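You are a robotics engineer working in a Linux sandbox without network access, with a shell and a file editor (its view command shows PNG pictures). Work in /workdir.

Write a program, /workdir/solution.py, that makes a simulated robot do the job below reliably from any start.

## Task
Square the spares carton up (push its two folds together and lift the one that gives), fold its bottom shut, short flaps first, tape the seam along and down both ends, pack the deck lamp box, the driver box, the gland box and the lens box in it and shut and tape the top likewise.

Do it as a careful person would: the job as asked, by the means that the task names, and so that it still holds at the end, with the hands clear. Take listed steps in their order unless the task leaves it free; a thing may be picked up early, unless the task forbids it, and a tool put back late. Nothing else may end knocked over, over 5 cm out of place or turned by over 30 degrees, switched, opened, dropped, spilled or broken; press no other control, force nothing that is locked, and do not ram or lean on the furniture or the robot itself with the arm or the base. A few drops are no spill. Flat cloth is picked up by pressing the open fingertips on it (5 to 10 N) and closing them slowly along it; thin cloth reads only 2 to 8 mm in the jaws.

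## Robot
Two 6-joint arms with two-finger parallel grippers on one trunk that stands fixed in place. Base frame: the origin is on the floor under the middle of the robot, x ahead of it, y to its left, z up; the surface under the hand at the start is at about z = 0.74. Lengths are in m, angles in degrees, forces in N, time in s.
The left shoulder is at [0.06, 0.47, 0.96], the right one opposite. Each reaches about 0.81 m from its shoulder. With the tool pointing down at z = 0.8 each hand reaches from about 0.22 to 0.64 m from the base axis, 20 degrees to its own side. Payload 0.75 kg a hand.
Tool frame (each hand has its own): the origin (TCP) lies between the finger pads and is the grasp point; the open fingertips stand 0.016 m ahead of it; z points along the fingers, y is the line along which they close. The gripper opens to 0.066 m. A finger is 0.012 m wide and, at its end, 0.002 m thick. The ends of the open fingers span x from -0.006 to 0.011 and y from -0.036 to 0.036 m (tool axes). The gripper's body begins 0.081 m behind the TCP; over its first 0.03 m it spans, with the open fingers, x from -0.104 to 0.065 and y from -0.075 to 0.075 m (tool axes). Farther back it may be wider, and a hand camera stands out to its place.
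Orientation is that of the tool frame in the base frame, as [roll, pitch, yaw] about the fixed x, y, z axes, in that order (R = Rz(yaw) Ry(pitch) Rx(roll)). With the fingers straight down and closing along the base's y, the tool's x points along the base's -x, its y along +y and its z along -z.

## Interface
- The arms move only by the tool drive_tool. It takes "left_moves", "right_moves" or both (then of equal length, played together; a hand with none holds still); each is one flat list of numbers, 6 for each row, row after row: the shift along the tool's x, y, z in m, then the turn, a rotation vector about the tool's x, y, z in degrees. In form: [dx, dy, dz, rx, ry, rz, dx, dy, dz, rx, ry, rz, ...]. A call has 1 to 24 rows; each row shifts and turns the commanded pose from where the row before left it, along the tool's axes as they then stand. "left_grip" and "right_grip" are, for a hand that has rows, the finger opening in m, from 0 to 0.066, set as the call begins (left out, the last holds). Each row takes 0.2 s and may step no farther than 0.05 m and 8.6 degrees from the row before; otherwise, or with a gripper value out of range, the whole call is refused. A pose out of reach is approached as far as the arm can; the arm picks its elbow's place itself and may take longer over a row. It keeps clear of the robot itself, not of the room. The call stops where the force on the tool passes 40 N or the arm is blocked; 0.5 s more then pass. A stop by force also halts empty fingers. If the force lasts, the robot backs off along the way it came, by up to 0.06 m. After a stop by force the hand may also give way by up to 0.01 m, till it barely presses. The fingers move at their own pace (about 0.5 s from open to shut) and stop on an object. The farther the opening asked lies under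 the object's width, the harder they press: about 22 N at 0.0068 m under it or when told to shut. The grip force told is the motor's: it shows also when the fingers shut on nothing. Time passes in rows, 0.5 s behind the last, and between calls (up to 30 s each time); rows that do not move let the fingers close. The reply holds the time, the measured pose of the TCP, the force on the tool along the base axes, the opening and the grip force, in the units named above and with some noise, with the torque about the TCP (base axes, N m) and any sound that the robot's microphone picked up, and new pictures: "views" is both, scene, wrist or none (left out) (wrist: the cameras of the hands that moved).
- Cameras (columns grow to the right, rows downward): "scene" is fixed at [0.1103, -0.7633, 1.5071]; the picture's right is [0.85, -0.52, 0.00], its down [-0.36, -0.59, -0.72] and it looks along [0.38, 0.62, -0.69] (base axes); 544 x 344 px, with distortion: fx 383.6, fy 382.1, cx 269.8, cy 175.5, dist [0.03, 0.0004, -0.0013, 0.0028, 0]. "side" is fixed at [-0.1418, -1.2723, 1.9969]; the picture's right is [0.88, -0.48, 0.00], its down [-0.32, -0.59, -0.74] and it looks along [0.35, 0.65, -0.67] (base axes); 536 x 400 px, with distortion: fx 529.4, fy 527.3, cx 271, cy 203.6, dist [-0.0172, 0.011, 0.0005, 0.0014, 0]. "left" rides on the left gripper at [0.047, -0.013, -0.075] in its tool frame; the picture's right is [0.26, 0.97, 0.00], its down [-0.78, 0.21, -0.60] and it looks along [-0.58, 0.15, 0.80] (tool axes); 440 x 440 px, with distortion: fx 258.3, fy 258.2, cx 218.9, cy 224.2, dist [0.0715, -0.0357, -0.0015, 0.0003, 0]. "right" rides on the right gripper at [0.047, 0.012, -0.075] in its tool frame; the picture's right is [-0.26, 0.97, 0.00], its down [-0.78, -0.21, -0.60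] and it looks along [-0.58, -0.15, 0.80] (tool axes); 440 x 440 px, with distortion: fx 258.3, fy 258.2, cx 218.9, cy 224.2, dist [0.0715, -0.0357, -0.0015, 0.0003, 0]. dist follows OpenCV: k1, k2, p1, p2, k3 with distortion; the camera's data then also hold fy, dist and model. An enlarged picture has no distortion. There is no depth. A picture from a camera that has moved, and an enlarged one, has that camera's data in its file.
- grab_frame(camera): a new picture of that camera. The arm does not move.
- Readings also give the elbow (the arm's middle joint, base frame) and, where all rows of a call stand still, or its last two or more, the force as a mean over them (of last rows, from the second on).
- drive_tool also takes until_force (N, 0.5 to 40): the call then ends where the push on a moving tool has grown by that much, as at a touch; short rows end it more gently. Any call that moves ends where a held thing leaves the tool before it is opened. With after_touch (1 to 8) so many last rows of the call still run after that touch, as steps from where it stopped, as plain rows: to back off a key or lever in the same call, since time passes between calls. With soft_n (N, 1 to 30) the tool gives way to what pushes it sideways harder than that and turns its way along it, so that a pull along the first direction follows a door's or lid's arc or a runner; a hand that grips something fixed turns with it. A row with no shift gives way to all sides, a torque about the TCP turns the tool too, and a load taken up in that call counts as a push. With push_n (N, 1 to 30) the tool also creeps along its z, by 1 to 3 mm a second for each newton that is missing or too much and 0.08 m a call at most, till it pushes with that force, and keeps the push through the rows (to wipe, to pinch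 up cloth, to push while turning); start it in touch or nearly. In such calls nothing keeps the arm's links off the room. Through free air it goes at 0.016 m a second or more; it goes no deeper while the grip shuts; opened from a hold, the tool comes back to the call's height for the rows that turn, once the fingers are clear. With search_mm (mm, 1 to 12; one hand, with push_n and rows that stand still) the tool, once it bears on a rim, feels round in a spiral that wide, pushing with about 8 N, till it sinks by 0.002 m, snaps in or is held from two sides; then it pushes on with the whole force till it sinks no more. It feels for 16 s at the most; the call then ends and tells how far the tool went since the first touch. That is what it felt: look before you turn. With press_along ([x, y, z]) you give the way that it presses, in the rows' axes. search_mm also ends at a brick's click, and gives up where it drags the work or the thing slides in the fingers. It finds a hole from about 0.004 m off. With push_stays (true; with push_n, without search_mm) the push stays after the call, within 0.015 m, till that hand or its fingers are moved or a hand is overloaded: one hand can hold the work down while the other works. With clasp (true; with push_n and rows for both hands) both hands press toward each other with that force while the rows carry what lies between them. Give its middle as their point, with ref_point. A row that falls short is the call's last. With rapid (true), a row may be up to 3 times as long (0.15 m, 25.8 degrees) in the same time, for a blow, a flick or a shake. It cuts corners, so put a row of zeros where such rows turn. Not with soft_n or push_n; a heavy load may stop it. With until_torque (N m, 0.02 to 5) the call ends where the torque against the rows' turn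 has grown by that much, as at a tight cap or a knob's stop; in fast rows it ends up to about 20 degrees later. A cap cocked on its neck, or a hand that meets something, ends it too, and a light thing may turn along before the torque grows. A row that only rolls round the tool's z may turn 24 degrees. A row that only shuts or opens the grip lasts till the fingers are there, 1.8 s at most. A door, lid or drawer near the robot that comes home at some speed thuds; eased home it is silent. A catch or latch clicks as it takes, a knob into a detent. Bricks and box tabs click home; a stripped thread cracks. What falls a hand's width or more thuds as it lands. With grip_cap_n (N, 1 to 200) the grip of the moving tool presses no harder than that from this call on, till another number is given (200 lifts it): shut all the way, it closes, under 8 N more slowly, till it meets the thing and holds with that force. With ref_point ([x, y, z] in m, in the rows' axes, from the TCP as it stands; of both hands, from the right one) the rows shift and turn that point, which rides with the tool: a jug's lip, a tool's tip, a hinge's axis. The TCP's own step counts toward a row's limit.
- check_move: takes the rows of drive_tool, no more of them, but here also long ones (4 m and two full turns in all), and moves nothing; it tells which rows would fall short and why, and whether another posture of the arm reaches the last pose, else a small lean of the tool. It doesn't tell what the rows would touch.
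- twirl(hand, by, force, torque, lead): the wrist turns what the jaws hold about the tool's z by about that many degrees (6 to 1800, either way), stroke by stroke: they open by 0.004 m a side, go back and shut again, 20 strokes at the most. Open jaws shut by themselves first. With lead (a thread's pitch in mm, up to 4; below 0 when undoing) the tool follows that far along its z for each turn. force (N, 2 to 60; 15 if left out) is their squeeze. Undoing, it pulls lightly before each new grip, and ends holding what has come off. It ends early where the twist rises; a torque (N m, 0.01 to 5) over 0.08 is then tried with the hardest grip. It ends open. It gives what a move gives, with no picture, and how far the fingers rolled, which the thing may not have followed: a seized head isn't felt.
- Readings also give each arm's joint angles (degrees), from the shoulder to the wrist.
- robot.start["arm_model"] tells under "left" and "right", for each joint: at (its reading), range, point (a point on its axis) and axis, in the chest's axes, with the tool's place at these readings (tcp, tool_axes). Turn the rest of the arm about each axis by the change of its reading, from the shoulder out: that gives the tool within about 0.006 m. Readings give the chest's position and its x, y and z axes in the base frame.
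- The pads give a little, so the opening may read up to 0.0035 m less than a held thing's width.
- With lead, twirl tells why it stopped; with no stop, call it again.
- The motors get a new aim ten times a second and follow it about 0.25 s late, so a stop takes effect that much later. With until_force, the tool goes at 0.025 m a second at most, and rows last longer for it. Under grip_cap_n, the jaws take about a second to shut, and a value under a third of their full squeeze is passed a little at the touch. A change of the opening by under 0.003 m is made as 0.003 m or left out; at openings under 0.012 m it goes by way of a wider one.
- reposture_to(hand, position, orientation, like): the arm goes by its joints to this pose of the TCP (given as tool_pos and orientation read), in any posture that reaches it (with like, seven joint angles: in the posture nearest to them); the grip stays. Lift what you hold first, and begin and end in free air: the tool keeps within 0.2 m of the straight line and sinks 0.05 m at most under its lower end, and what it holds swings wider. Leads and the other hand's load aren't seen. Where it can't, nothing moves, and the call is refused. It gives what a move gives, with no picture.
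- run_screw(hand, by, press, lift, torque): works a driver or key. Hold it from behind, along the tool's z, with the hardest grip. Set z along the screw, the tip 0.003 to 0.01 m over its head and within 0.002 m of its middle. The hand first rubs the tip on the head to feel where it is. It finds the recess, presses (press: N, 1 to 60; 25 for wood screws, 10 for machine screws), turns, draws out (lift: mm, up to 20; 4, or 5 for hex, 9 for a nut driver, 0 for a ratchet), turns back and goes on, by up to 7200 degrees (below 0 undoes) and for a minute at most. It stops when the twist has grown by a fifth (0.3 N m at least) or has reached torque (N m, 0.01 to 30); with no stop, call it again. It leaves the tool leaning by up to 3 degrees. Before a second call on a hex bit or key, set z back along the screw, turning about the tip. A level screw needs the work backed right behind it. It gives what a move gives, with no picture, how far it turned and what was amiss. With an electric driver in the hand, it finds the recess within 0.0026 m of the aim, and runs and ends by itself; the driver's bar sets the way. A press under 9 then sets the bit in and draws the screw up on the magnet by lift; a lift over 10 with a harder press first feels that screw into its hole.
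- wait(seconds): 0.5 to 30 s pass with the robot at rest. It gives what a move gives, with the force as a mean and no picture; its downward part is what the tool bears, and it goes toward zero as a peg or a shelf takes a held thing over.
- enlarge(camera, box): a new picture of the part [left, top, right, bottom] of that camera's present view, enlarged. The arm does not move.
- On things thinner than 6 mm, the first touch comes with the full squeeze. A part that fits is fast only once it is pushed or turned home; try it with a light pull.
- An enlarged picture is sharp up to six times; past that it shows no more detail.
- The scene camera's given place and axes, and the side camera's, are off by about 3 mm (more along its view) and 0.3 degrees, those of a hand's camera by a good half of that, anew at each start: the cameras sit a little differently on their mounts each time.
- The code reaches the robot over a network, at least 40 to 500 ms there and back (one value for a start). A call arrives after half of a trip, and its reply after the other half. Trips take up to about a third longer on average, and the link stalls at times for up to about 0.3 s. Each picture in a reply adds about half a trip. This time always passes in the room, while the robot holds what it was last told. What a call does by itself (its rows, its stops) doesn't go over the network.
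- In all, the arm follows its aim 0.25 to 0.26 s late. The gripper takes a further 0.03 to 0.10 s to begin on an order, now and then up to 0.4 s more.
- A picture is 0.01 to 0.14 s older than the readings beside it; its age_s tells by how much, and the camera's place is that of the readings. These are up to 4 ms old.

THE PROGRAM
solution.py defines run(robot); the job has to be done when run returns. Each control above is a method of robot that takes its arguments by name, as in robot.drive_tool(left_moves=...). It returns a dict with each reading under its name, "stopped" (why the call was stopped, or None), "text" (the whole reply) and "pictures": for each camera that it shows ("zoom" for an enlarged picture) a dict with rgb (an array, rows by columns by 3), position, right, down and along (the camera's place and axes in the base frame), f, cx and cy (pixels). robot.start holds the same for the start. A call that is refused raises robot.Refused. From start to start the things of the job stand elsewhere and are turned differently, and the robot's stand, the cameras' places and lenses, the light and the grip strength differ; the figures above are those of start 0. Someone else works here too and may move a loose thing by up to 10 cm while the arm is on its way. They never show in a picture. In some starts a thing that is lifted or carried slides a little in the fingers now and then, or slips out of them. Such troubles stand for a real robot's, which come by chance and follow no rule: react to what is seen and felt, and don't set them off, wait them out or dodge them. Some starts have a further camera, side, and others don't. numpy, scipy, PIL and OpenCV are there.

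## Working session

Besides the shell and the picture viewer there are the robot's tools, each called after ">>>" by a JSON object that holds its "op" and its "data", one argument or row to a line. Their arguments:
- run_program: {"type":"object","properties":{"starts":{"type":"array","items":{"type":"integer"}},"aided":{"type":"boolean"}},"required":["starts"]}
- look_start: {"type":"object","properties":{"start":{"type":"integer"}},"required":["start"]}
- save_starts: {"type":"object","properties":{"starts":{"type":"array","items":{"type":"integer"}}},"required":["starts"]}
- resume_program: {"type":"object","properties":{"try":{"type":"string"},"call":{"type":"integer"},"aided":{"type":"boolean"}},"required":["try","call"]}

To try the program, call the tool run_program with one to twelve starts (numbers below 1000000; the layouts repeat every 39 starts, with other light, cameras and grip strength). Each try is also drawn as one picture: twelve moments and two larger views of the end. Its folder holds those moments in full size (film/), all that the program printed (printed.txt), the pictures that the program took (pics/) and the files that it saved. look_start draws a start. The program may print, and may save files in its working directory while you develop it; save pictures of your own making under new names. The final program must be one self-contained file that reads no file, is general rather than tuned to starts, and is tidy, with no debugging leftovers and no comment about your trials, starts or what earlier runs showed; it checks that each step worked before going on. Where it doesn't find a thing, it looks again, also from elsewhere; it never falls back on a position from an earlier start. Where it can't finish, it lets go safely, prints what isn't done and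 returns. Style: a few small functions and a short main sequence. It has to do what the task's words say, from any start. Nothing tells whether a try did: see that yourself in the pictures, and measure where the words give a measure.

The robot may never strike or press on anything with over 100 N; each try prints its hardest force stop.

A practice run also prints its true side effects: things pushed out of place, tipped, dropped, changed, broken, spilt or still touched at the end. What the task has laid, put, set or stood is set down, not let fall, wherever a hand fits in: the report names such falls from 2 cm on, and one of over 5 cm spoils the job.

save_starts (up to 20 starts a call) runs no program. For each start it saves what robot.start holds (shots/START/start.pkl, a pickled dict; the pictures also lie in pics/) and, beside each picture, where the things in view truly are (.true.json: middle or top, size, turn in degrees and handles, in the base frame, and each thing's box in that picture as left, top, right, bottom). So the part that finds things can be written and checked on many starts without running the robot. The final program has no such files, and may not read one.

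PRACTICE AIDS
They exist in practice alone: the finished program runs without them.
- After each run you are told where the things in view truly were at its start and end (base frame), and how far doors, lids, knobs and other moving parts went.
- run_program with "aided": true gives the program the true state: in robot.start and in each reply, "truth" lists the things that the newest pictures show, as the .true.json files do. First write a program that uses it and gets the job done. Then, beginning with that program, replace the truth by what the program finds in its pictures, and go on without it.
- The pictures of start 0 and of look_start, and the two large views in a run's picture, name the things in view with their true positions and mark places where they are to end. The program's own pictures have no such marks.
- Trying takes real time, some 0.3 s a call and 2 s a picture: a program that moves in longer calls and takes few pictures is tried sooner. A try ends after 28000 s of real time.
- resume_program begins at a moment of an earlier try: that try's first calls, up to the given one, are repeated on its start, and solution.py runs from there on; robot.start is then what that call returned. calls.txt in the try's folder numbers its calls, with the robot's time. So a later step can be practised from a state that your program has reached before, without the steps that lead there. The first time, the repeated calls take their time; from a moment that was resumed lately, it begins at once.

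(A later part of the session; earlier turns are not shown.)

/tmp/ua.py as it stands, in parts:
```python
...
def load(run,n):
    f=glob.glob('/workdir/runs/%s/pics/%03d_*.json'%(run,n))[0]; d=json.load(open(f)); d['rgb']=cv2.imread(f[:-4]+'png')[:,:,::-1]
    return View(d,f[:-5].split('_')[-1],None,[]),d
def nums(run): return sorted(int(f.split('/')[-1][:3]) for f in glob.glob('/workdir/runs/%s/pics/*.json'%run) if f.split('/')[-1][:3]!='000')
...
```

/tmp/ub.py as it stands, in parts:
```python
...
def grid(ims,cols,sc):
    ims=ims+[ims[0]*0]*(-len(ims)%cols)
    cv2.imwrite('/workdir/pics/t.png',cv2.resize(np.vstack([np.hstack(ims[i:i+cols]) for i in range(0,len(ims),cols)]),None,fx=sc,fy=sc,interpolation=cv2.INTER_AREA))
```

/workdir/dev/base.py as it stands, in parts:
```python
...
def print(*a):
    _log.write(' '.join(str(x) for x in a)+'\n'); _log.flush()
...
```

```bash
cd /workdir; cat dev/find.py dev/things.py
```

```text
# ------------------------------------------------------------------- finding

RED, ORANGE, BLUE, GREEN = (1.15, 1.0, 0.18), (1.5, -0.45, 0.45), (-1.05, 0, 0.25), (-0.5, -1.05, 0.2)
TAPE, ROLL = (1.5, -0.45, 0.35), (1.5, -0.2, 0.45)
COLOURS = {"lens box": RED, "deck lamp box": BLUE, "gland box": ORANGE, "driver box": GREEN}


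def patches(view, image, height, size, low, high):
    """Middles of the strongest patches of about that size on a level."""
    seen, places = plan([view], [image], height, 0.005, low, high)
    seen = ndimage.gaussian_filter(np.nan_to_num(seen), size / 0.015, mode="constant")
    peaks = (seen == ndimage.maximum_filter(seen, 15)) & (seen > 0.015)
    return places[peaks][np.argsort(-seen[peaks])[:3], :2]


def surroundings(last, low, high):
    """Where to search: around the place where a thing was last seen, if there is one."""
    return (low, high) if last is None else (last[:2] - 0.15, last[:2] + 0.15)


def face_points(face, count):
    one, other = np.meshgrid(*[np.linspace(0.03, 0.97, count)] * 2)
    return face[0] + one.reshape(-1, 1) * (face[1] - face[0]) + other.reshape(-1, 1) * (face[3] - face[0])


def best_fit(views, images, model, guesses, spread, spans=SPANS, enough=0.88):
    """Values and quality of the best of the fits from several guesses."""
    best = (None, -1)
    for guess in guesses:
        best = max(best, fit([copy.copy(view) for view in views], images, model, guess, spread, spans), key=lambda f: f[1])
        if best[1] > enough:
            break
    return best


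def glimpses(name, view, last=None):
    """Places on the table at which the box's colour shows."""
    return patches(view, view.colour(*COLOURS[name]), BOXES[name][2], 0.06, *surroundings(last, (0.15, -0.35), (0.76, 0.42)))


def spot_box(name, view, last=None):
    """Place and turn of a box on the table, if the view shows it."""
    size, colours = BOXES[name], {other: view.colour(*colour) for other, colour in COLOURS.items()}
    others = ndimage.binary_opening(np.argmax([np.full_like(view.tint, 0.5), colours[name], *colours.values()], 0) > 1)

    def model(place):
        return block(vec(*place[:2], TABLE + size[2] / 2), spin(Z * place[2]), size)

    for near in glimpses(name, view, last):
        things, scale = view.thing(near), view.lens[0, 0] / norm(view.eye - vec(*near, TABLE)) / 1000
        image = np.where(ndimage.binary_dilation(others, iterations=2), 0, things)
        seen, places = plan([view], [image], size[2] * 0.7, 0.003, near - 0.07, near + 0.07)
        seen[np.linalg.norm(places[..., :2] - near, axis=2) > 0.066] = 0
        rough = find_patch(seen, places, size[:2] + 0.008, range(0, 180, 15))
        guesses = [rough + (0, 0, turn) for turn in (0, 90, 45)] + [vec(*near, rough[2])]
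        place, quality = best_fit([view], [image], model, guesses if last is None else [*guesses, last],
                                  vec(0.02, 0.02, 30), [int(mm * scale) + 3 for mm in (16, 10, 6, 3, 2)])
        top = face_points(model(place)[-1], 16)
        if quality > 0.6 and np.isfinite(view.sample(things, 1.1 * top - 0.1 * top.mean(0))).mean() > (0.93 if last is None else 0.7):
            shares = {other: np.nanmean(view.sample(colour, top)) for other, colour in colours.items()}
            if max(shares, key=shares.get) == name and np.mean(view.sample(view.tint, top) < 0.22) > 0.25:
                return place
    return None


def spot_gun(view, last=None):
    """Place and turn of the tape gun on the table, if the view shows it."""
    def model(place):
        return gun_model(vec(*place[:2], GUN_HEIGHT), spin(Z * place[2]))

    colours = np.maximum(view.colour(*RED), view.colour(*ORANGE))
    for near in patches(view, colours, 0.04, 0.1, *surroundings(last, (0.18, -0.9), (0.72, -0.3))):
        image, scale = view.thing(near, 0.3), view.lens[0, 0] / norm(view.eye - vec(*near, TABLE)) / 1000

        def handle(yaw):
            points = vec(*near, TABLE + 0.04) + np.linspace((-0.18, -0.027, 0), (-0.075, -0.027, 0), 12) @ spin(Z * yaw).T
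            return np.nansum(view.sample(colours + 0.3 * image, points))

        yaw = max(range(-180, 180, 4), key=handle)
        guess = vec(*near, yaw) - spin(Z * yaw) @ vec(0.034, 0.0095, 0)
        guesses = [guess + (0, 0, turn) for turn in (0, 8, -8)]
        place, quality = best_fit([view], [image], model, guesses if last is None else [last, *guesses],
                                  vec(0.02, 0.02, 15), [int(mm * scale) + 3 for mm in (25, 14, 8, 4, 2)], 0.7)
        if quality > (0.68 if last is None else 0.5):
            return place
    return None


def open_fingers(rig, *hands):
    if any(rig.width(hand) < OPEN - 0.005 for hand in hands):
        rig.grip(**{hand: OPEN for hand in hands})


def look_at(rig, target, distance, **directions):
    """Views of the target by the named hands, each along its azimuth and elevation."""
    rig.travel(**{hand: [nearest_viewing_pose(hand, target, *direction, distance)] for hand, direction in directions.items()})
    open_fingers(rig, *directions)
    return [rig.look(hand) for hand in directions]


def views_from_both_sides(rig, target):
    for az, el, distance in ((58, 50, 0.43), (42, 60, 0.46), (70, 45, 0.46)):
        try:
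            views = look_at(rig, target, distance, left=(-az, el), right=(az, el))
        except Failed:
            rig.go_home(*HANDS)
        else:
            yield views


def find_table_edge(rig):
    """How far ahead the table begins."""
    for y, az in ((0.15, -50), (0.25, -20), (0.1, -75)):
        view, = look_at(rig, vec(0.36, y, TABLE), 0.48, left=(az, 62))
        seen, places = plan([view], [view.tint], 0, 0.004, (0.11, 0.12), (0.4, 0.38))
        rise = np.convolve(np.median(np.nan_to_num(seen), 0), np.repeat((0.2, -0.2), 5), "valid")
        if rise.max() > 0.12:
            return places[0, rise.argmax() + 5, 0] - 0.002
    raise Failed("the table's edge wasn't found")


def find_boxes(rig, names, carton=None):
    """Places of the named boxes. Where a colour shows but no whole box, that spot is looked at from other sides."""
    sights = [(0.38, 0.15, -50), (0.42, 0.25, -80), (0.48, 0.05, -60), (0.44, 0.25, -15), (0.3, 0.05, -70),
              (0.42, -0.08, -75), (0.54, 0.2, -35)]
    boxes, sights, hints = {}, sights[1:] + sights[:1] if carton else sights, {}
    while sights and len(boxes) < len(names):
        x, y, az = next((spots for name, spots in hints.items() if spots and name not in boxes), sights).pop(0)
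        view, = look_at(rig, vec(x, y, TABLE), 0.48, left=(az, 62))
        if carton:
            view.hide(view.covered(carton.model()))
        for name in set(names) - set(boxes):
            if (place := spot_box(name, view)) is not None:
                boxes[name] = place
            elif name not in hints and len(spots := glimpses(name, view)):
                hints[name] = [(*spots[0], az) for az in (-85, -120, -45)]
    return boxes


def gun_views(rig):
    """Views of the table to the right of the carton."""
    for x, y, az in ((0.42, -0.6, -10), (0.44, -0.36, 25), (0.4, -0.7, -35), (0.3, -0.5, 0), (0.58, -0.5, 0)):
        yield look_at(rig, vec(x, y, TABLE), 0.44, right=(az, 64))[0]


def find_gun(rig):
    """Place and turn of the tape gun, if it lies on its side plate."""
    return next((place for place in map(spot_gun, gun_views(rig)) if place is not None), None)


def carved(views, colour, places):
    """Which places have the colour in all the views that show them, and in two at least."""
    values = np.array([view.sample(view.unless_robot(view.colour(*colour)), places) for view in views])
    return ~(values < 0.5).any(0) & ((values >= 0.5).sum(0) > 1)


def spot_handle(views, near):
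    """The middle and the axes of the gun's handle, the first toward the roll, however the gun lies."""
    def axes(values):
        return spin(Z * values[3]) @ spin(-Y * values[4]) @ spin(X * values[5])

    places = vec(*near, TABLE) + np.moveaxis(np.mgrid[-0.22:0.22:0.005, -0.22:0.22:0.005, -0.02:0.3:0.005], 0, -1)
    labels, roll = ndimage.label(carved(views, RED, places))[0], places[carved(views, ROLL, places)]
    for label in np.flatnonzero(np.bincount(labels.ravel()) > 200)[1:]:
        points = places[labels == label]
        spreads, ways = zip(*[np.linalg.eigh(np.cov((points * kept).T)) for kept in ((1, 1, 1), (1, 1, 0))])
        if spreads[0][2] < 0.025 ** 2:
            continue
        values, quality = best_fit(
            views, [view.unless_robot(view.colour(*RED)) for view in views],
            lambda values: block(values[:3], axes(values), (0.129, 0.022, 0.034)),
            [vec(*points.mean(0), azimuth(way[:, 2]), np.degrees(np.arcsin(way[2, 2])), turn) for way in ways for turn in (0, 90)],
            vec(0.01, 0.01, 0.01, 10, 15, 15), (14, 8, 5, 4))
        ahead, behind = (np.sum(np.linalg.norm(roll - values[:3] - far * axes(values)[:, 0], axis=1) < 0.08) for far in (0.12, -0.12))
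        if quality > 0.7 and max(ahead, behind) > 30:
            return values[:3], axes(values) @ spin(Z * 180 * (behind > ahead))
    return None


def find_handle(rig):
    for view in gun_views(rig):
        for near in patches(view, view.colour(*RED), 0.04, 0.06, (0.15, -0.95), (0.8, 0)):
            target = vec(*near, TABLE + 0.04)
            out = azimuth(target - SHOULDER["right"])
            with suppress(Failed):
                views = [look_at(rig, target, 0.46, right=(out + turn, el))[0] for turn, el in ((-50, 55), (0, 82), (50, 55))]
                if handle := spot_handle(views, near):
                    return handle
    raise Failed("the tape gun wasn't found")


def see_held_gun(rig, carton):
    """The right tool's pose on the gun that it holds, as the left camera shows it."""
    def grasp(values):
        return GUN_GRASP[0] + values[:3], aim(0, 95 + values[3], 180)

    def model(values):
        (point, axes), (at, turn) = rig.at("right"), grasp(values)
        return gun_model(point - axes @ turn.T @ at, axes @ turn.T)

    for turn, el in ((0, 35), (-12, 45), (8, 28)):
        view, = look_at(rig, rig.at("right")[0] - 0.04 * Z, 0.45, left=(carton.az + 180 + turn, el))
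        image = view.unless_robot(np.maximum(view.colour(*RED), view.colour(*TAPE)))
        values, quality = best_fit([view], [image], model, [vec(-0.003, 0, 0, el) for el in (3, -8, 13, -20, -33)],
                                   vec(0.005, 0.001, 0.005, 15), (11, 8, 5, 4), 0.55)
        if quality > 0.33 and abs(values[0]) < 0.018:
            return grasp(values)
    raise Failed("the tape gun wasn't seen in the hand")


def off_seam(view, carton, roller):
    """How far aside of the seam the view shows the tape on the roller, whose place is roughly known."""
    def band(image, points, half, margin, reach):
        steps = np.arange(-reach - half - margin, reach + half + margin + 1) / 1000
        profile = np.nanmean(view.sample(image, points[:, None] + steps[:, None] * carton.across), 0)
        scores = np.convolve(profile, np.pad(np.full(2 * half + 1, 1 / (2 * half + 1)), margin, constant_values=-0.5 / margin), "valid")
        return (scores.argmax() - reach) / 1000, scores.max()

    seam, dark = band(-np.log(view.rgb[..., 0]), np.linspace(*[carton.at(along, 0, carton.rim + 0.002) for along in (-0.06, 0)], 12), 1, 4, 14)
    brown = np.clip(view.tint / 0.3 - 0.8, 0, 1) * (np.abs(view.hue + 0.2) < 0.6)
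    tape, clear = band(brown, roller + np.outer(np.linspace(0, 0.04, 20), Z), 24, 8, 36)
    view.scores = seam, dark, tape, clear  # DEV
    if not clear > 0.25:
        raise Failed("the tape gun's roller wasn't seen")
    return (roller - carton.at(0, 0, 0)) @ carton.across + tape - seam * (dark > 0.25)


def see_flat(rig, flat):
    for views in views_from_both_sides(rig, flat.at(-0.075, 0, 0.05)):
        place, quality = best_fit(views, [view.card() for view in views], flat_model,
                                  [flat.place - (0, 0, 90), spot_flat(views)], vec(0.03, 0.03, 10))
        if quality > 0.75:
            return Carton(LYING, *place + (0, 0, 90), -90)
    raise Failed("the flat carton wasn't found")


def see_carton(rig, *expected):
    """The carton as it is, given what it may be like, the likeliest first. Its flaps are freed last."""
    def fitted(guess):
        def model(values):
            return Carton(guess.stance, *values).model()

        spread = vec(0.03, 0.03, 10, 12 if guess.stance == LYING else 2, 0.3, 0.3, 0.3, 0.3)
        values, _ = best_fit(views, images, model, [vec(*place, guess.shear, *guess.flaps) for place in (guess.place, rough)],
                             spread, SPANS[:-1], 0.75)
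        values, quality = best_fit(views, images, model, [values], vec(*spread[:4], 6, 6, 12, 12), SPANS[-3:])
        return Carton(guess.stance, *values), quality

    for views in views_from_both_sides(rig, expected[0].at(0, 0, 0.1)):
        images = [view.card() for view in views]
        rough = find_patch(*plan(views, images, 0.08, 0.01), (0.25, 0.19), np.arange(-40, 41, 10) + expected[0].az)
        carton, quality = max(enumerate(map(fitted, expected)), key=lambda f: f[1][1] - 0.03 * f[0])[1]
        if quality > 0.65:
            return carton
    raise Failed("the carton wasn't found")


def boxes_inside(rig, carton):
    """The boxes whose colours show inside the open carton."""
    floor = face_points(panel(carton.at(-0.09, -0.06, 0.035), 0.18 * carton.along, 0.12 * carton.across), 40)
    found = set()
    for az, el in ((-60, 88), (-20, 82), (-80, 80)):
        view, = look_at(rig, carton.at(0, 0, 0.03), 0.44, left=(az, el))
        shares = {name: np.nanmean(view.sample(view.colour(*colour), floor)) for name, colour in COLOURS.items()}
        rig.shares = shares  # DEV
        found |= {name for name, share in shares.items() if share > 0.012}
        if len(found) == len(BOXES):
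            break
    return found


def is_taped(rig, carton):
    """Whether tape lies along the shut seam and down both ends."""
    def share(views, places):
        def looks(view, across):
            points = np.array([carton.at(along, across, carton.rim + height) for along, height in places])
            return np.array([view.sample(layer, points) for layer in (view.tint, np.log(view.rgb[..., 0]))])

        change = [looks(view, 0) - (looks(view, 0.05) + looks(view, -0.05)) / 2 for view in views]
        return np.mean(np.any([(np.abs(tint) > 0.18) | (light > 0.13) for tint, light in change], 0))

    carton = carton.folded(88, 90, 90)
    views = look_at(rig, carton.at(0, 0, carton.rim), 0.44, left=(carton.az - 180, 45), right=(carton.az - 10, 45))
    fit(views, [view.card() for view in views], lambda place: carton.toward(place, 1).model(), carton.place, vec(0.003, 0.003, 1))
    shares = [share(views, [(along, 0.002) for along in np.linspace(-0.1, 0.1, 21)])]
    shares += [share([view], [(END[view.hand] * 0.115, -depth) for depth in np.linspace(0.008, 0.034, 8)]) for view in views]
    rig.shares = shares  # DEV
    return min(shares) > 0.8


# ------------------------------------------------------------------ things

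LYING, BOTTOM_UP, ON_SIDE, UPRIGHT = range(4)
MIDDLE_HEIGHT = (0.077, 0.127, 0.077, 0.053)
BOXES = {"deck lamp box": vec(0.052, 0.052, 0.042), "driver box": vec(0.075, 0.046, 0.03),
         "gland box": vec(0.066, 0.05, 0.032), "lens box": vec(0.088, 0.044, 0.026)}
GUN_HEIGHT, ROLLER, GUN_GRASP = TABLE + 0.029, vec(0.1415, -0.05, 0), tips(vec(-0.042, -0.018, -0.023), aim(0, 95, 180))
END = {"left": 1, "right": -1}
PARKING_Y = 0.285


class Places:
    """Where the work is done: x, y and the carton's heading; farther out where the table's edge is."""

    def __init__(self, edge):
        out = max(edge - 0.18, 0) / 2
        self.squaring, self.bottom_up, self.on_side, self.upright, self.packing = out * X + (
            (0.33, -0.03, 90), (0.335, -0.05, 90), (0.355, -0.06, 95), (0.335, -0.04, 95), (0.335, 0.035, 100))
        self.taping = vec(0.315, -0.146, 113) + out * vec(1, 0.38, 165)
        self.parking = np.arange(max(edge + 0.045, 0.285), 0.605, 0.002)


class Carton:
    """Where the carton is, and how many quarter turns it has made about its long side."""

    def __init__(self, stance, x, y, az, shear=0.0, *flaps):
        self.stance, self.place, self.az, self.shear, self.flaps = stance, vec(x, y, az), az, shear, flaps or (0, 0, 0, 0)
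        self.along, self.across = heading(az), heading(az - 90)
        self.rim = MIDDLE_HEIGHT[stance] + 0.05

    def at(self, along, across, height):
        return vec(*self.place[:2], TABLE + height) + along * self.along + across * self.across

    def near(self, place, tolerance):
        return norm((self.place - place) / tolerance) < 1

    def folded(self, short, far, near):
        return Carton(self.stance, *self.place, 0, short, short, far, near)

    def model(self):
        across, rise = (self.along * sin(self.shear) + axis * cos(self.shear) for axis in (self.across, Z))
        if self.stance in (LYING, ON_SIDE):
            width = 0.254 if self.stance == LYING else 0.179
            return block(self.at(0, width / 2 - 0.127, 0) + 0.0775 * rise,
                         np.column_stack([self.along, self.across, rise]), (0.229, width, 0.155))
        hinges = [(end * 0.113 * self.along, 0.074 * across) for end in (1, -1)]
        hinges += [(end * 0.077 * across, 0.112 * self.along) for end in (1, -1)]
        flaps = [panel(self.at(0, 0, self.rim) + out - half, 2 * half, FLAP * (Z * cos(angle) - unit(out) * sin(angle)))
                 for (out, half), angle in zip(hinges, self.flaps)]
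        body = block(self.at(0, 0, self.rim / 2 + 0.001), np.column_stack([self.along, across, Z]), (0.229, 0.155, self.rim + 0.002))
        return np.concatenate([body, flaps])

    def toward(self, place, share):
        return Carton(self.stance, *(self.place + share * (vec(*place) - self.place)))


def gun_model(middle, axes):
    roll = drum(middle + axes @ vec(0.034, 0.0095, 0), axes, 0.053, 0.05)
    handle = block(middle + axes @ vec(-0.089, -0.018, 0), axes, (0.129, 0.022, 0.034))
    tape = panel(middle + axes @ vec(0.074, 0.044, -0.024), axes @ vec(0.072, -0.082, 0), axes @ vec(0, 0, 0.048))
    return np.concatenate([roll, handle, [tape]])
```

```bash
cd /workdir; ls runs/096_start1088 runs/096_start1088/film; ls runs/096_start1088/pics | tail -50; wc -l runs/096_start1088/calls.txt; tail -5 runs/096_start1088/calls.txt; cat /tmp/ua.py /tmp/ub.py /tmp/ut.py
```

```text
runs/096_start1088:
calls.txt
film
film.png
pics
printed.txt
solution.py

runs/096_start1088/film:
00_0s.png
01_53s.png
02_92s.png
03_146s.png
04_230s.png
05_332s.png
06_520s.png
07_688s.png
08_857s.png
09_1056s.png
10_1242s.png
11_1511s.png
751_right.json
751_right.png
753_left.json
753_left.png
754_right.json
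754_right.png
756_right.json
756_right.png
759_right.json
759_right.png
773_left.json
773_left.png
779_left.json
779_left.png
790_left.json
790_left.png
792_left.json
792_left.png
824_right.json
824_right.png
827_left.json
827_left.png
828_right.json
828_right.png
830_left.json
830_left.png
831_right.json
831_right.png
833_right.json
833_right.png
836_right.json
836_right.png
850_left.json
850_left.png
857_left.json
857_left.png
868_left.json
868_left.png
870_left.json
870_left.png
902_right.json
902_right.png
905_left.json
905_left.png
906_right.json
906_right.png
908_left.json
908_left.png
909_right.json
909_right.png
824 runs/096_start1088/calls.txt
820 1507.8 s drive_tool
821 1508.0 s grab_frame
822 1508.1 s grab_frame
823 1509.8 s drive_tool
824 1511.1 s drive_tool
import sys,json,glob
for f in ('core','sight','survey','things','find','steps','job'): exec(open('/workdir/dev/%s.py'%f).read())
np.set_printoptions(precision=3,suppress=True,linewidth=170)
def load(run,n):
    f=glob.glob('/workdir/runs/%s/pics/%03d_*.json'%(run,n))[0]; d=json.load(open(f)); d['rgb']=cv2.imread(f[:-4]+'png')[:,:,::-1]
    return View(d,f[:-5].split('_')[-1],None,[]),d
def nums(run): return sorted(int(f.split('/')[-1][:3]) for f in glob.glob('/workdir/runs/%s/pics/*.json'%run) if f.split('/')[-1][:3]!='000')
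def draw(v,d,panels,col=(0,255,0),im=None):
    im=d["rgb"][:,:,::-1].copy() if im is None else im
    for p in panels:
        u,w=v.pixels(p); cv2.polylines(im,[np.column_stack([u,w]).round().astype(np.int32)],True,col,1,cv2.LINE_AA)
    return im
def sheet(run,ns,cols=4,sc=0.7):
    ims=[]
    for n in ns:
        im=np.ascontiguousarray(load(run,n)[1]['rgb'][:,:,::-1]); im=cv2.resize(im,None,fx=sc,fy=sc); cv2.putText(im,str(n),(3,14),0,0.5,(0,255,255),1); ims.append(im)
    ims+=[ims[0]*0]*(-len(ims)%cols)
    cv2.imwrite('/workdir/pics/t.png',np.vstack([np.hstack(ims[i:i+cols]) for i in range(0,len(ims),cols)]))
if __name__=='__main__':
    run=sys.argv[1]; N=nums(run); ns=eval(sys.argv[2]); print(ns); sheet(run,ns,*[eval(a) for a in sys.argv[3:]])
exec(open('/tmp/ua.py').read().split('if __name')[0])
import pickle,os
MOUNT={'left':np.column_stack([(0.26,0.97,0),(-0.78,0.21,-0.60),(-0.58,0.15,0.80)]),'right':np.column_stack([(-0.26,0.97,0),(-0.78,-0.21,-0.60),(-0.58,-0.15,0.80)])}
MOUNT={h:Rotation.from_matrix(m).as_matrix() for h,m in MOUNT.items()}
class Run:
    def __init__(s,run):
        s.run=run; s.N=nums(run); s.casts={h:[] for h in HANDS}; s.err=None; f='/tmp/cal_%s.pkl'%run
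        views=[s.view(n) for n in s.N[:13]]
        if os.path.exists(f): s.err=pickle.load(open(f,'rb')); return
        place=spot_flat(views[:1]); good=[v for v in views[1:] if loose_fit(v,place)>0.85]
        l,r,place,ag=arm_errors(good,place); s.err={'left':l,'right':r}; pickle.dump(s.err,open(f,'wb')); print('cal',place,ag.sum(),l,r)
    def view(s,n):
        v,d=load(s.run,n); h=v.hand; R=v.axes@MOUNT[h].T; R=Rotation.from_matrix(R).as_matrix(); p=v.eye-R@vec(0.047,0.012*MIRROR[h],-0.075)
        v=View(d,h,best_posture(h,[(p,R)])[1],s.casts[h]); v.d=d
        if s.err: v.correct(s.err[h])
        return v
    def see(s,n,*exp):
        global views_from_both_sides
        s.vs=[s.view(n),s.view(n+1)]
        views_from_both_sides=lambda rig,t:[s.vs]
        return see_carton(None,*exp)
    def show(s,c): return np.hstack([draw(v,v.d,c.model()) for v in s.vs])
def tell(c): return '%d %s %.1f sh%.1f %s'%(c.stance,np.round(c.place[:2]*1e3),c.az,c.shear,np.round(c.flaps))
def grid(ims,cols,sc):
    ims=ims+[ims[0]*0]*(-len(ims)%cols)
    cv2.imwrite('/workdir/pics/t.png',cv2.resize(np.vstack([np.hstack(ims[i:i+cols]) for i in range(0,len(ims),cols)]),None,fx=sc,fy=sc,interpolation=cv2.INTER_AREA))
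exec(open('/tmp/ub.py').read())
# tape sheet: for each run the two check pictures of bottom and top (last checks), cropped round the carton
def checks(run):
    N=nums(run); P=[n for n in N if n+1 in N and n-3 in N and n-2 in N and n-1 not in N and n>200]; return P
ims=[]
for run in sys.argv[2:]:
    run='%s_start%s'%(sys.argv[1],run); P=checks(run); print(run,P)
    for n in (P[:1]+P[-1:]):
        for k in (n,n+1):
            v,d=load(run,k); im=np.ascontiguousarray(d['rgb'][:,:,::-1]); x=110 if k==n else 130
            im=im[140:340,x-10:x+210].copy(); cv2.putText(im,'%s/%d'%(run[9:],k),(3,14),0,0.45,(0,255,255),1); ims.append(im)
grid(ims,8,1)
```

```bash
cd /workdir; python3 /tmp/ut.py 096 1081 1083 1084 1086 1088 1085 1066 1079 1071 1060 1080 1054; cp pics/t.png pics/t1.png; python3 /tmp/ua.py 096_start1088 "[n for n in N if n>440]" 8 0.3 | tr -d '\n' ; cp pics/t.png pics/t2.png
```

```text
096_start1081 [345, 668]
096_start1083 [364, 641]
096_start1084 [397, 700]
096_start1086 [349, 626]
096_start1088 [600, 676, 753, 830, 908]
096_start1085 [670]
096_start1066 [389, 664]
096_start1079 [322, 643]
096_start1071 [317, 593, 671]
096_start1060 [352, 620]
096_start1080 [447, 527, 793, 842, 922]
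096_start1054 [365, 639]
[446, 447, 450, 453, 465, 466, 469, 477, 478, 491, 492, 514, 515, 541, 542, 544, 546, 559, 565, 595, 597, 598, 600, 601, 603, 605, 619, 625, 637, 639, 670, 673, 674, 676, 677, 679, 681, 696, 702, 713, 715, 747, 750, 751, 753, 754, 756, 759, 773, 779, 790, 792, 824, 827, 828, 830, 831, 833, 836, 850, 857, 868, 870, 902, 905, 906, 908, 909]
```

View /workdir/pics/t1.png

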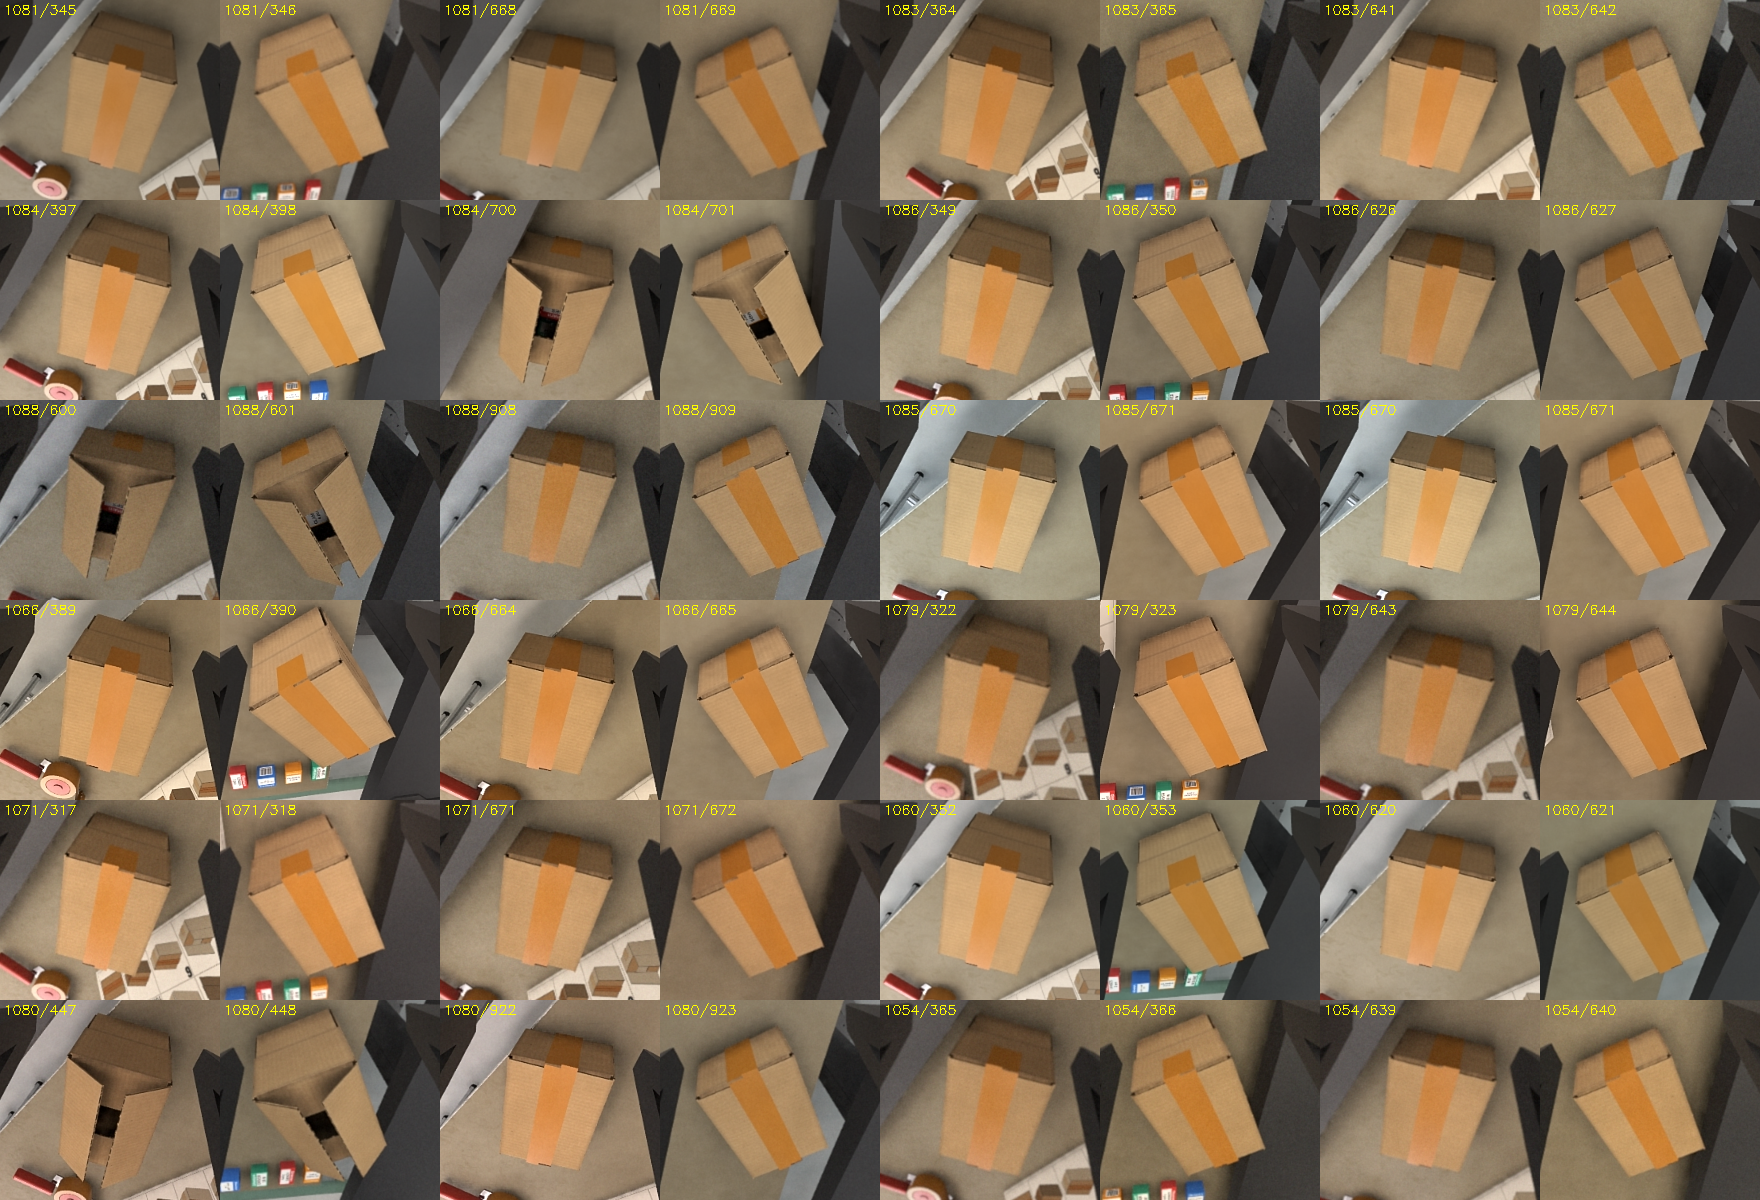

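```bash
cd /workdir; python3 /tmp/ua.py 096_start1088 "[546,559,565,600,601,619,625,637,639,676,677,696,702,713,715,753,754,773,779,790,792,830,831,850,857,868,870,908,909]" 6 0.66; sed -n 480,560p runs/096_start1088/calls.txt | awk '{printf "%s:%s:%s ", $1,$2,substr($4,1,5)}'
```

```text
[546, 559, 565, 600, 601, 619, 625, 637, 639, 676, 677, 696, 702, 713, 715, 753, 754, 773, 779, 790, 792, 830, 831, 850, 857, 868, 870, 908, 909]
480:850.4:drive 481:854.1:repos 482:856.8:drive 483:858.4:drive 484:858.5:grab_ 485:858.7:grab_ 486:862.5:drive 487:862.6:grab_ 488:868.2:drive 489:868.4:grab_ 490:870.8:drive 491:874.0:drive 492:876.9:drive 493:878.9:drive 494:881.7:repos 495:883.5:repos 496:885.1:repos 497:887.3:wait 498:889.1:repos 499:891.1:drive 500:891.3:grab_ 501:893.1:drive 502:893.9:drive 503:894.8:drive 504:898.0:drive 505:899.0:drive 506:899.2:grab_ 507:901.8:drive 508:903.0:drive 509:903.8:drive 510:904.7:drive 511:905.5:drive 512:906.3:drive 513:907.2:drive 514:908.0:drive 515:908.8:drive 516:910.2:drive 517:911.1:drive 518:917.1:drive 519:921.5:drive 520:922.8:drive 521:925.6:drive 522:930.2:drive 523:931.9:repos 524:933.8:repos 525:935.9:repos 526:937.6:drive 527:941.4:drive 528:942.2:drive 529:943.9:drive 530:945.5:drive 531:950.6:drive 532:950.7:grab_ 533:953.8:drive 534:953.9:grab_ 535:954.1:grab_ 536:957.3:drive 537:957.4:grab_ 538:957.6:grab_ 539:962.0:drive 540:962.1:grab_ 541:967.6:drive 542:967.7:grab_ 543:970.1:drive 544:971.0:drive 545:974.2:drive 546:977.0:drive 547:979.1:drive 548:981.9:repos 549:983.7:repos 550:985.3:repos 551:987.5:wait 552:989.3:repos 553:991.1:drive 554:991.2:grab_ 555:993.0:drive 556:993.9:drive 557:994.7:drive 558:997.9:drive 559:999.1:drive 560:999.2:grab_ 
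```

View /workdir/pics/t.png

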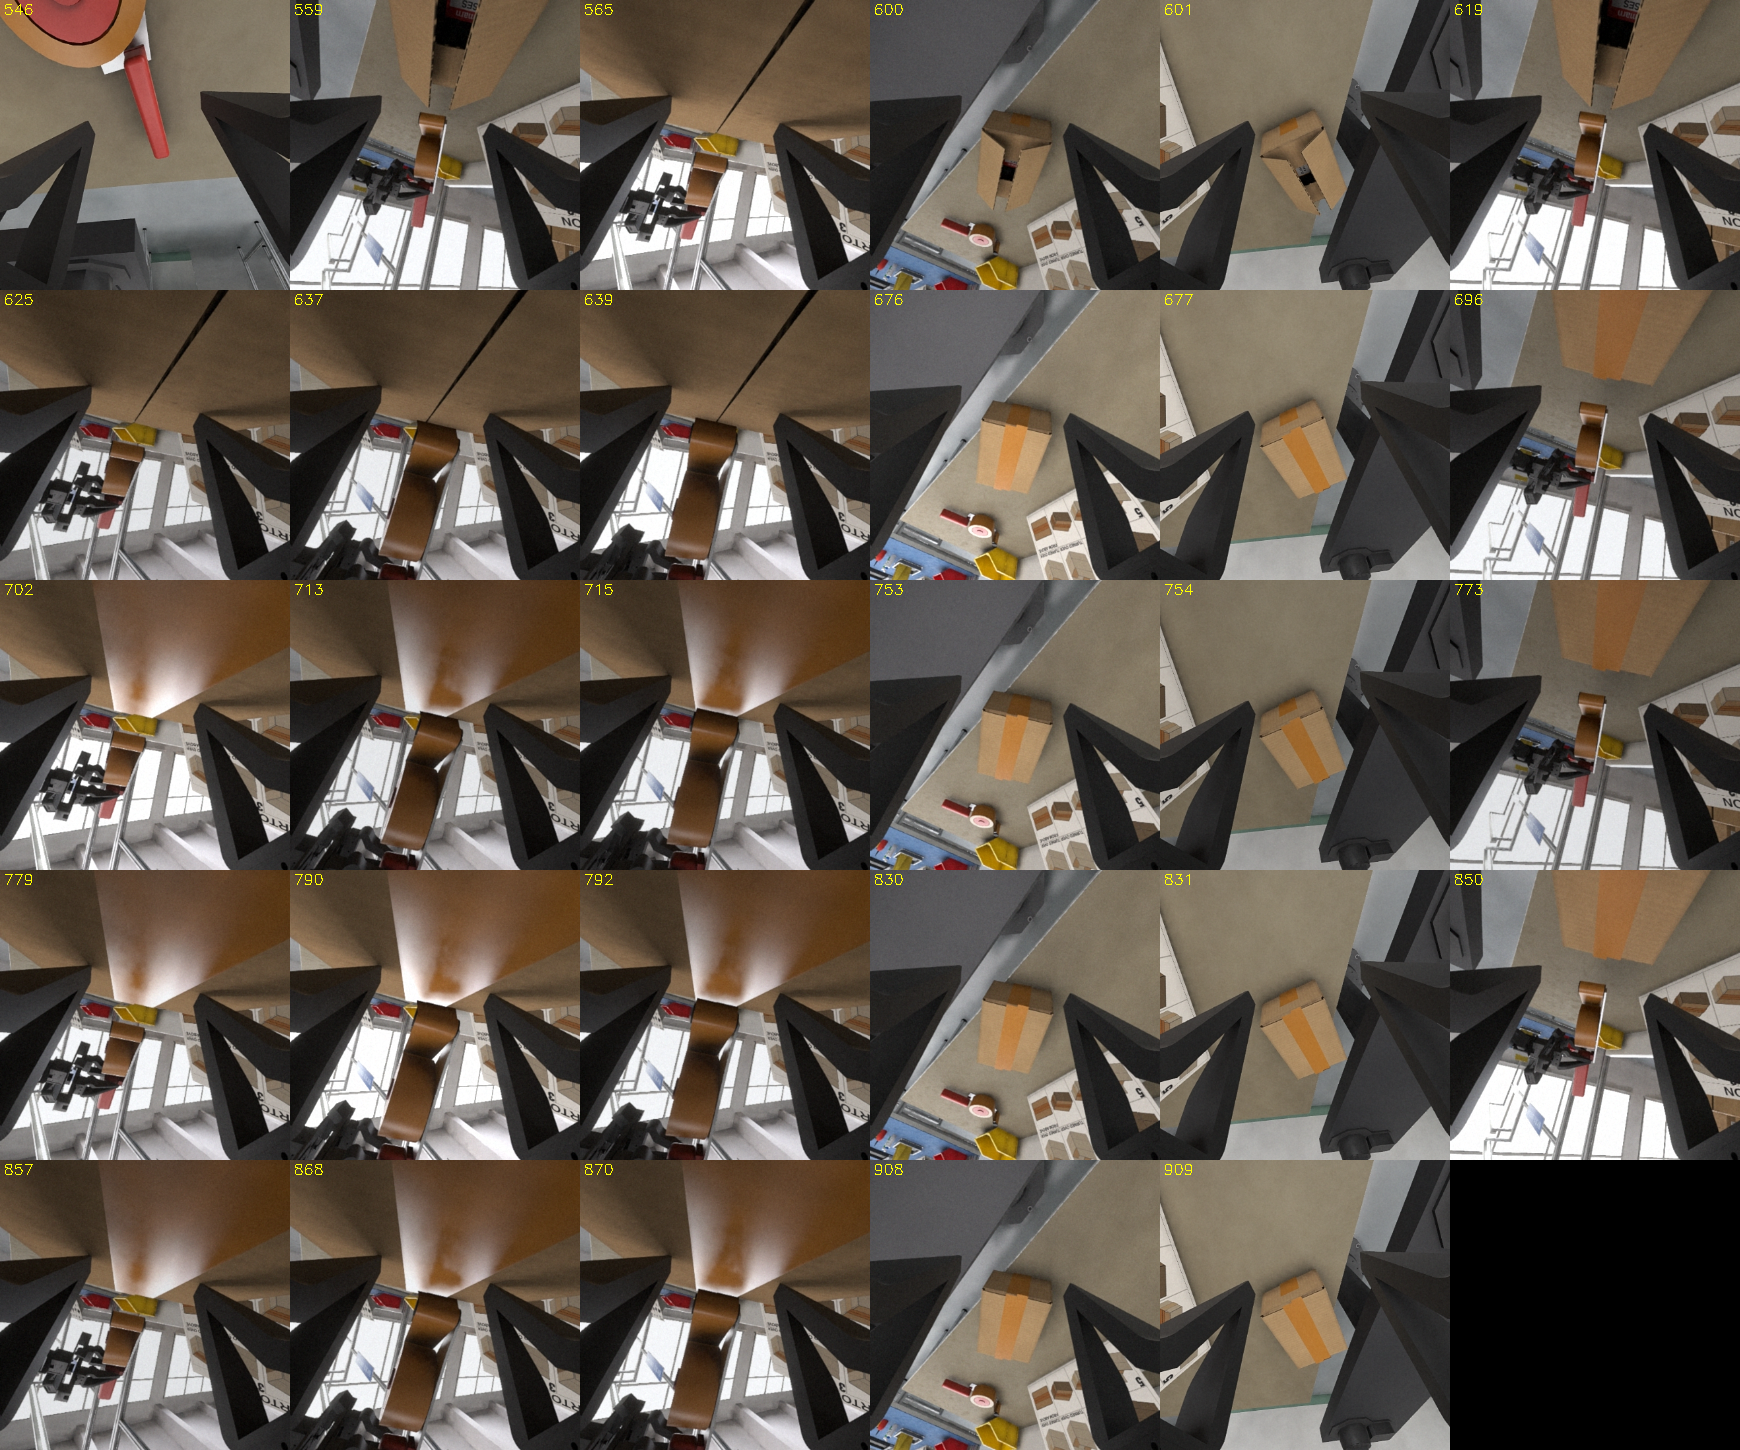

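```bash
cd /workdir; cat > /tmp/z1.py <<'E'
exec(open('/tmp/ub.py').read())
run='096_start1088'; ims=[]
for n in (601,677,754,831,909):
    v,d=load(run,n); ims.append(np.ascontiguousarray(d['rgb'][150:280,140:290,::-1]))
for n in nums(run):
    if 300<n<345: print(n,end=' ')
grid(ims,5,2.4)
E
python3 /tmp/z1.py; awk '$1>=556 && $1<=790 {printf "%s:%.1f%s ", $1,$2-p,(substr($4,1,5)=="drive"?"":substr($4,1,2)); } {p=$2}' runs/096_start1088/calls.txt
```

```text
310 312 344 556:0.9 557:0.8 558:3.2 559:1.2 560:0.1gr 561:2.5 562:1.2 563:0.8 564:0.9 565:0.8 566:0.8 567:0.8 568:5.5 569:4.0 570:0.8 571:0.2gr 572:1.1 573:0.1gr 574:1.2 575:1.0 576:2.0 577:1.3 578:2.6 579:1.8 580:2.9 581:2.4 582:5.5 583:5.4 584:1.4 585:1.3 586:1.3 587:5.5 588:1.2 589:5.5 590:2.6 591:1.7re 592:1.4re 593:2.1re 594:1.7 595:3.8 596:0.9 597:1.6 598:1.7 599:1.4 600:5.0 601:0.1gr 602:3.5 603:1.7 604:0.1gr 605:0.2gr 606:3.1 607:0.1gr 608:0.2gr 609:4.3 610:0.1gr 611:5.5 612:0.2gr 613:2.3 614:0.9 615:3.2 616:2.9 617:2.0 618:2.9re 619:1.7re 620:1.7re 621:2.1wa 622:1.8re 623:2.0 624:0.1gr 625:1.7 626:0.9 627:0.8 628:3.2 629:1.1 630:0.1gr 631:2.5 632:1.3 633:0.8 634:0.9 635:0.8 636:0.8 637:0.8 638:6.0 639:4.0 640:0.9 641:0.1gr 642:1.1 643:0.1gr 644:1.1 645:0.8 646:2.1 647:1.2 648:2.6 649:1.9 650:2.8 651:0.8 652:2.4 653:5.5 654:6.0 655:1.3 656:1.4 657:1.3 658:6.0 659:1.2 660:5.4 661:2.7 662:1.6re 663:1.5re 664:2.1re 665:1.6 666:3.9 667:0.8 668:1.6 669:1.7 670:1.4 671:5.0 672:0.2gr 673:3.5 674:1.7 675:0.1gr 676:0.2gr 677:3.1 678:0.1gr 679:0.2gr 680:4.3 681:0.2gr 682:5.5 683:0.1gr 684:2.4 685:0.8 686:3.3 687:2.8 688:2.0 689:2.9re 690:1.8re 691:1.6re 692:2.1wa 693:1.8re 694:1.9 695:0.1gr 696:1.7 697:0.8 698:0.9 699:3.2 700:1.0 701:0.1gr 702:2.5 703:1.3 704:0.8 705:0.8 706:0.9 707:0.8 708:0.9 709:5.4 710:5.0 711:0.9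 712:0.1gr 713:0.9 714:0.1gr 715:1.1 716:1.1 717:1.8 718:1.2 719:2.8 720:2.0 721:0.8 722:2.9 723:2.4 724:5.7 725:5.4 726:1.3 727:0.9 728:1.3 729:5.4 730:1.3 731:5.4 732:2.7 733:1.6re 734:1.9re 735:2.2re 736:1.6 737:3.8 738:0.9 739:1.4 740:1.6 741:1.5 742:5.0 743:0.1gr 744:3.7 745:1.6 746:0.1gr 747:0.2gr 748:2.9 749:0.1gr 750:0.2gr 751:4.2 752:0.2gr 753:5.5 754:0.1gr 755:2.3 756:0.9 757:3.2 758:2.8 759:2.1 760:2.8re 761:1.8re 762:2.2re 763:2.1wa 764:1.8re 765:1.8 766:0.1gr 767:1.7 768:0.9 769:0.8 770:0.9 771:3.2 772:1.1 773:0.1gr 774:2.5 775:1.2 776:0.8 777:0.9 778:0.8 779:0.8 780:0.9 781:5.4 782:4.0 783:0.9 784:0.1gr 785:0.9 786:0.1gr 787:1.1 788:0.9 789:2.1 790:1.2 
```

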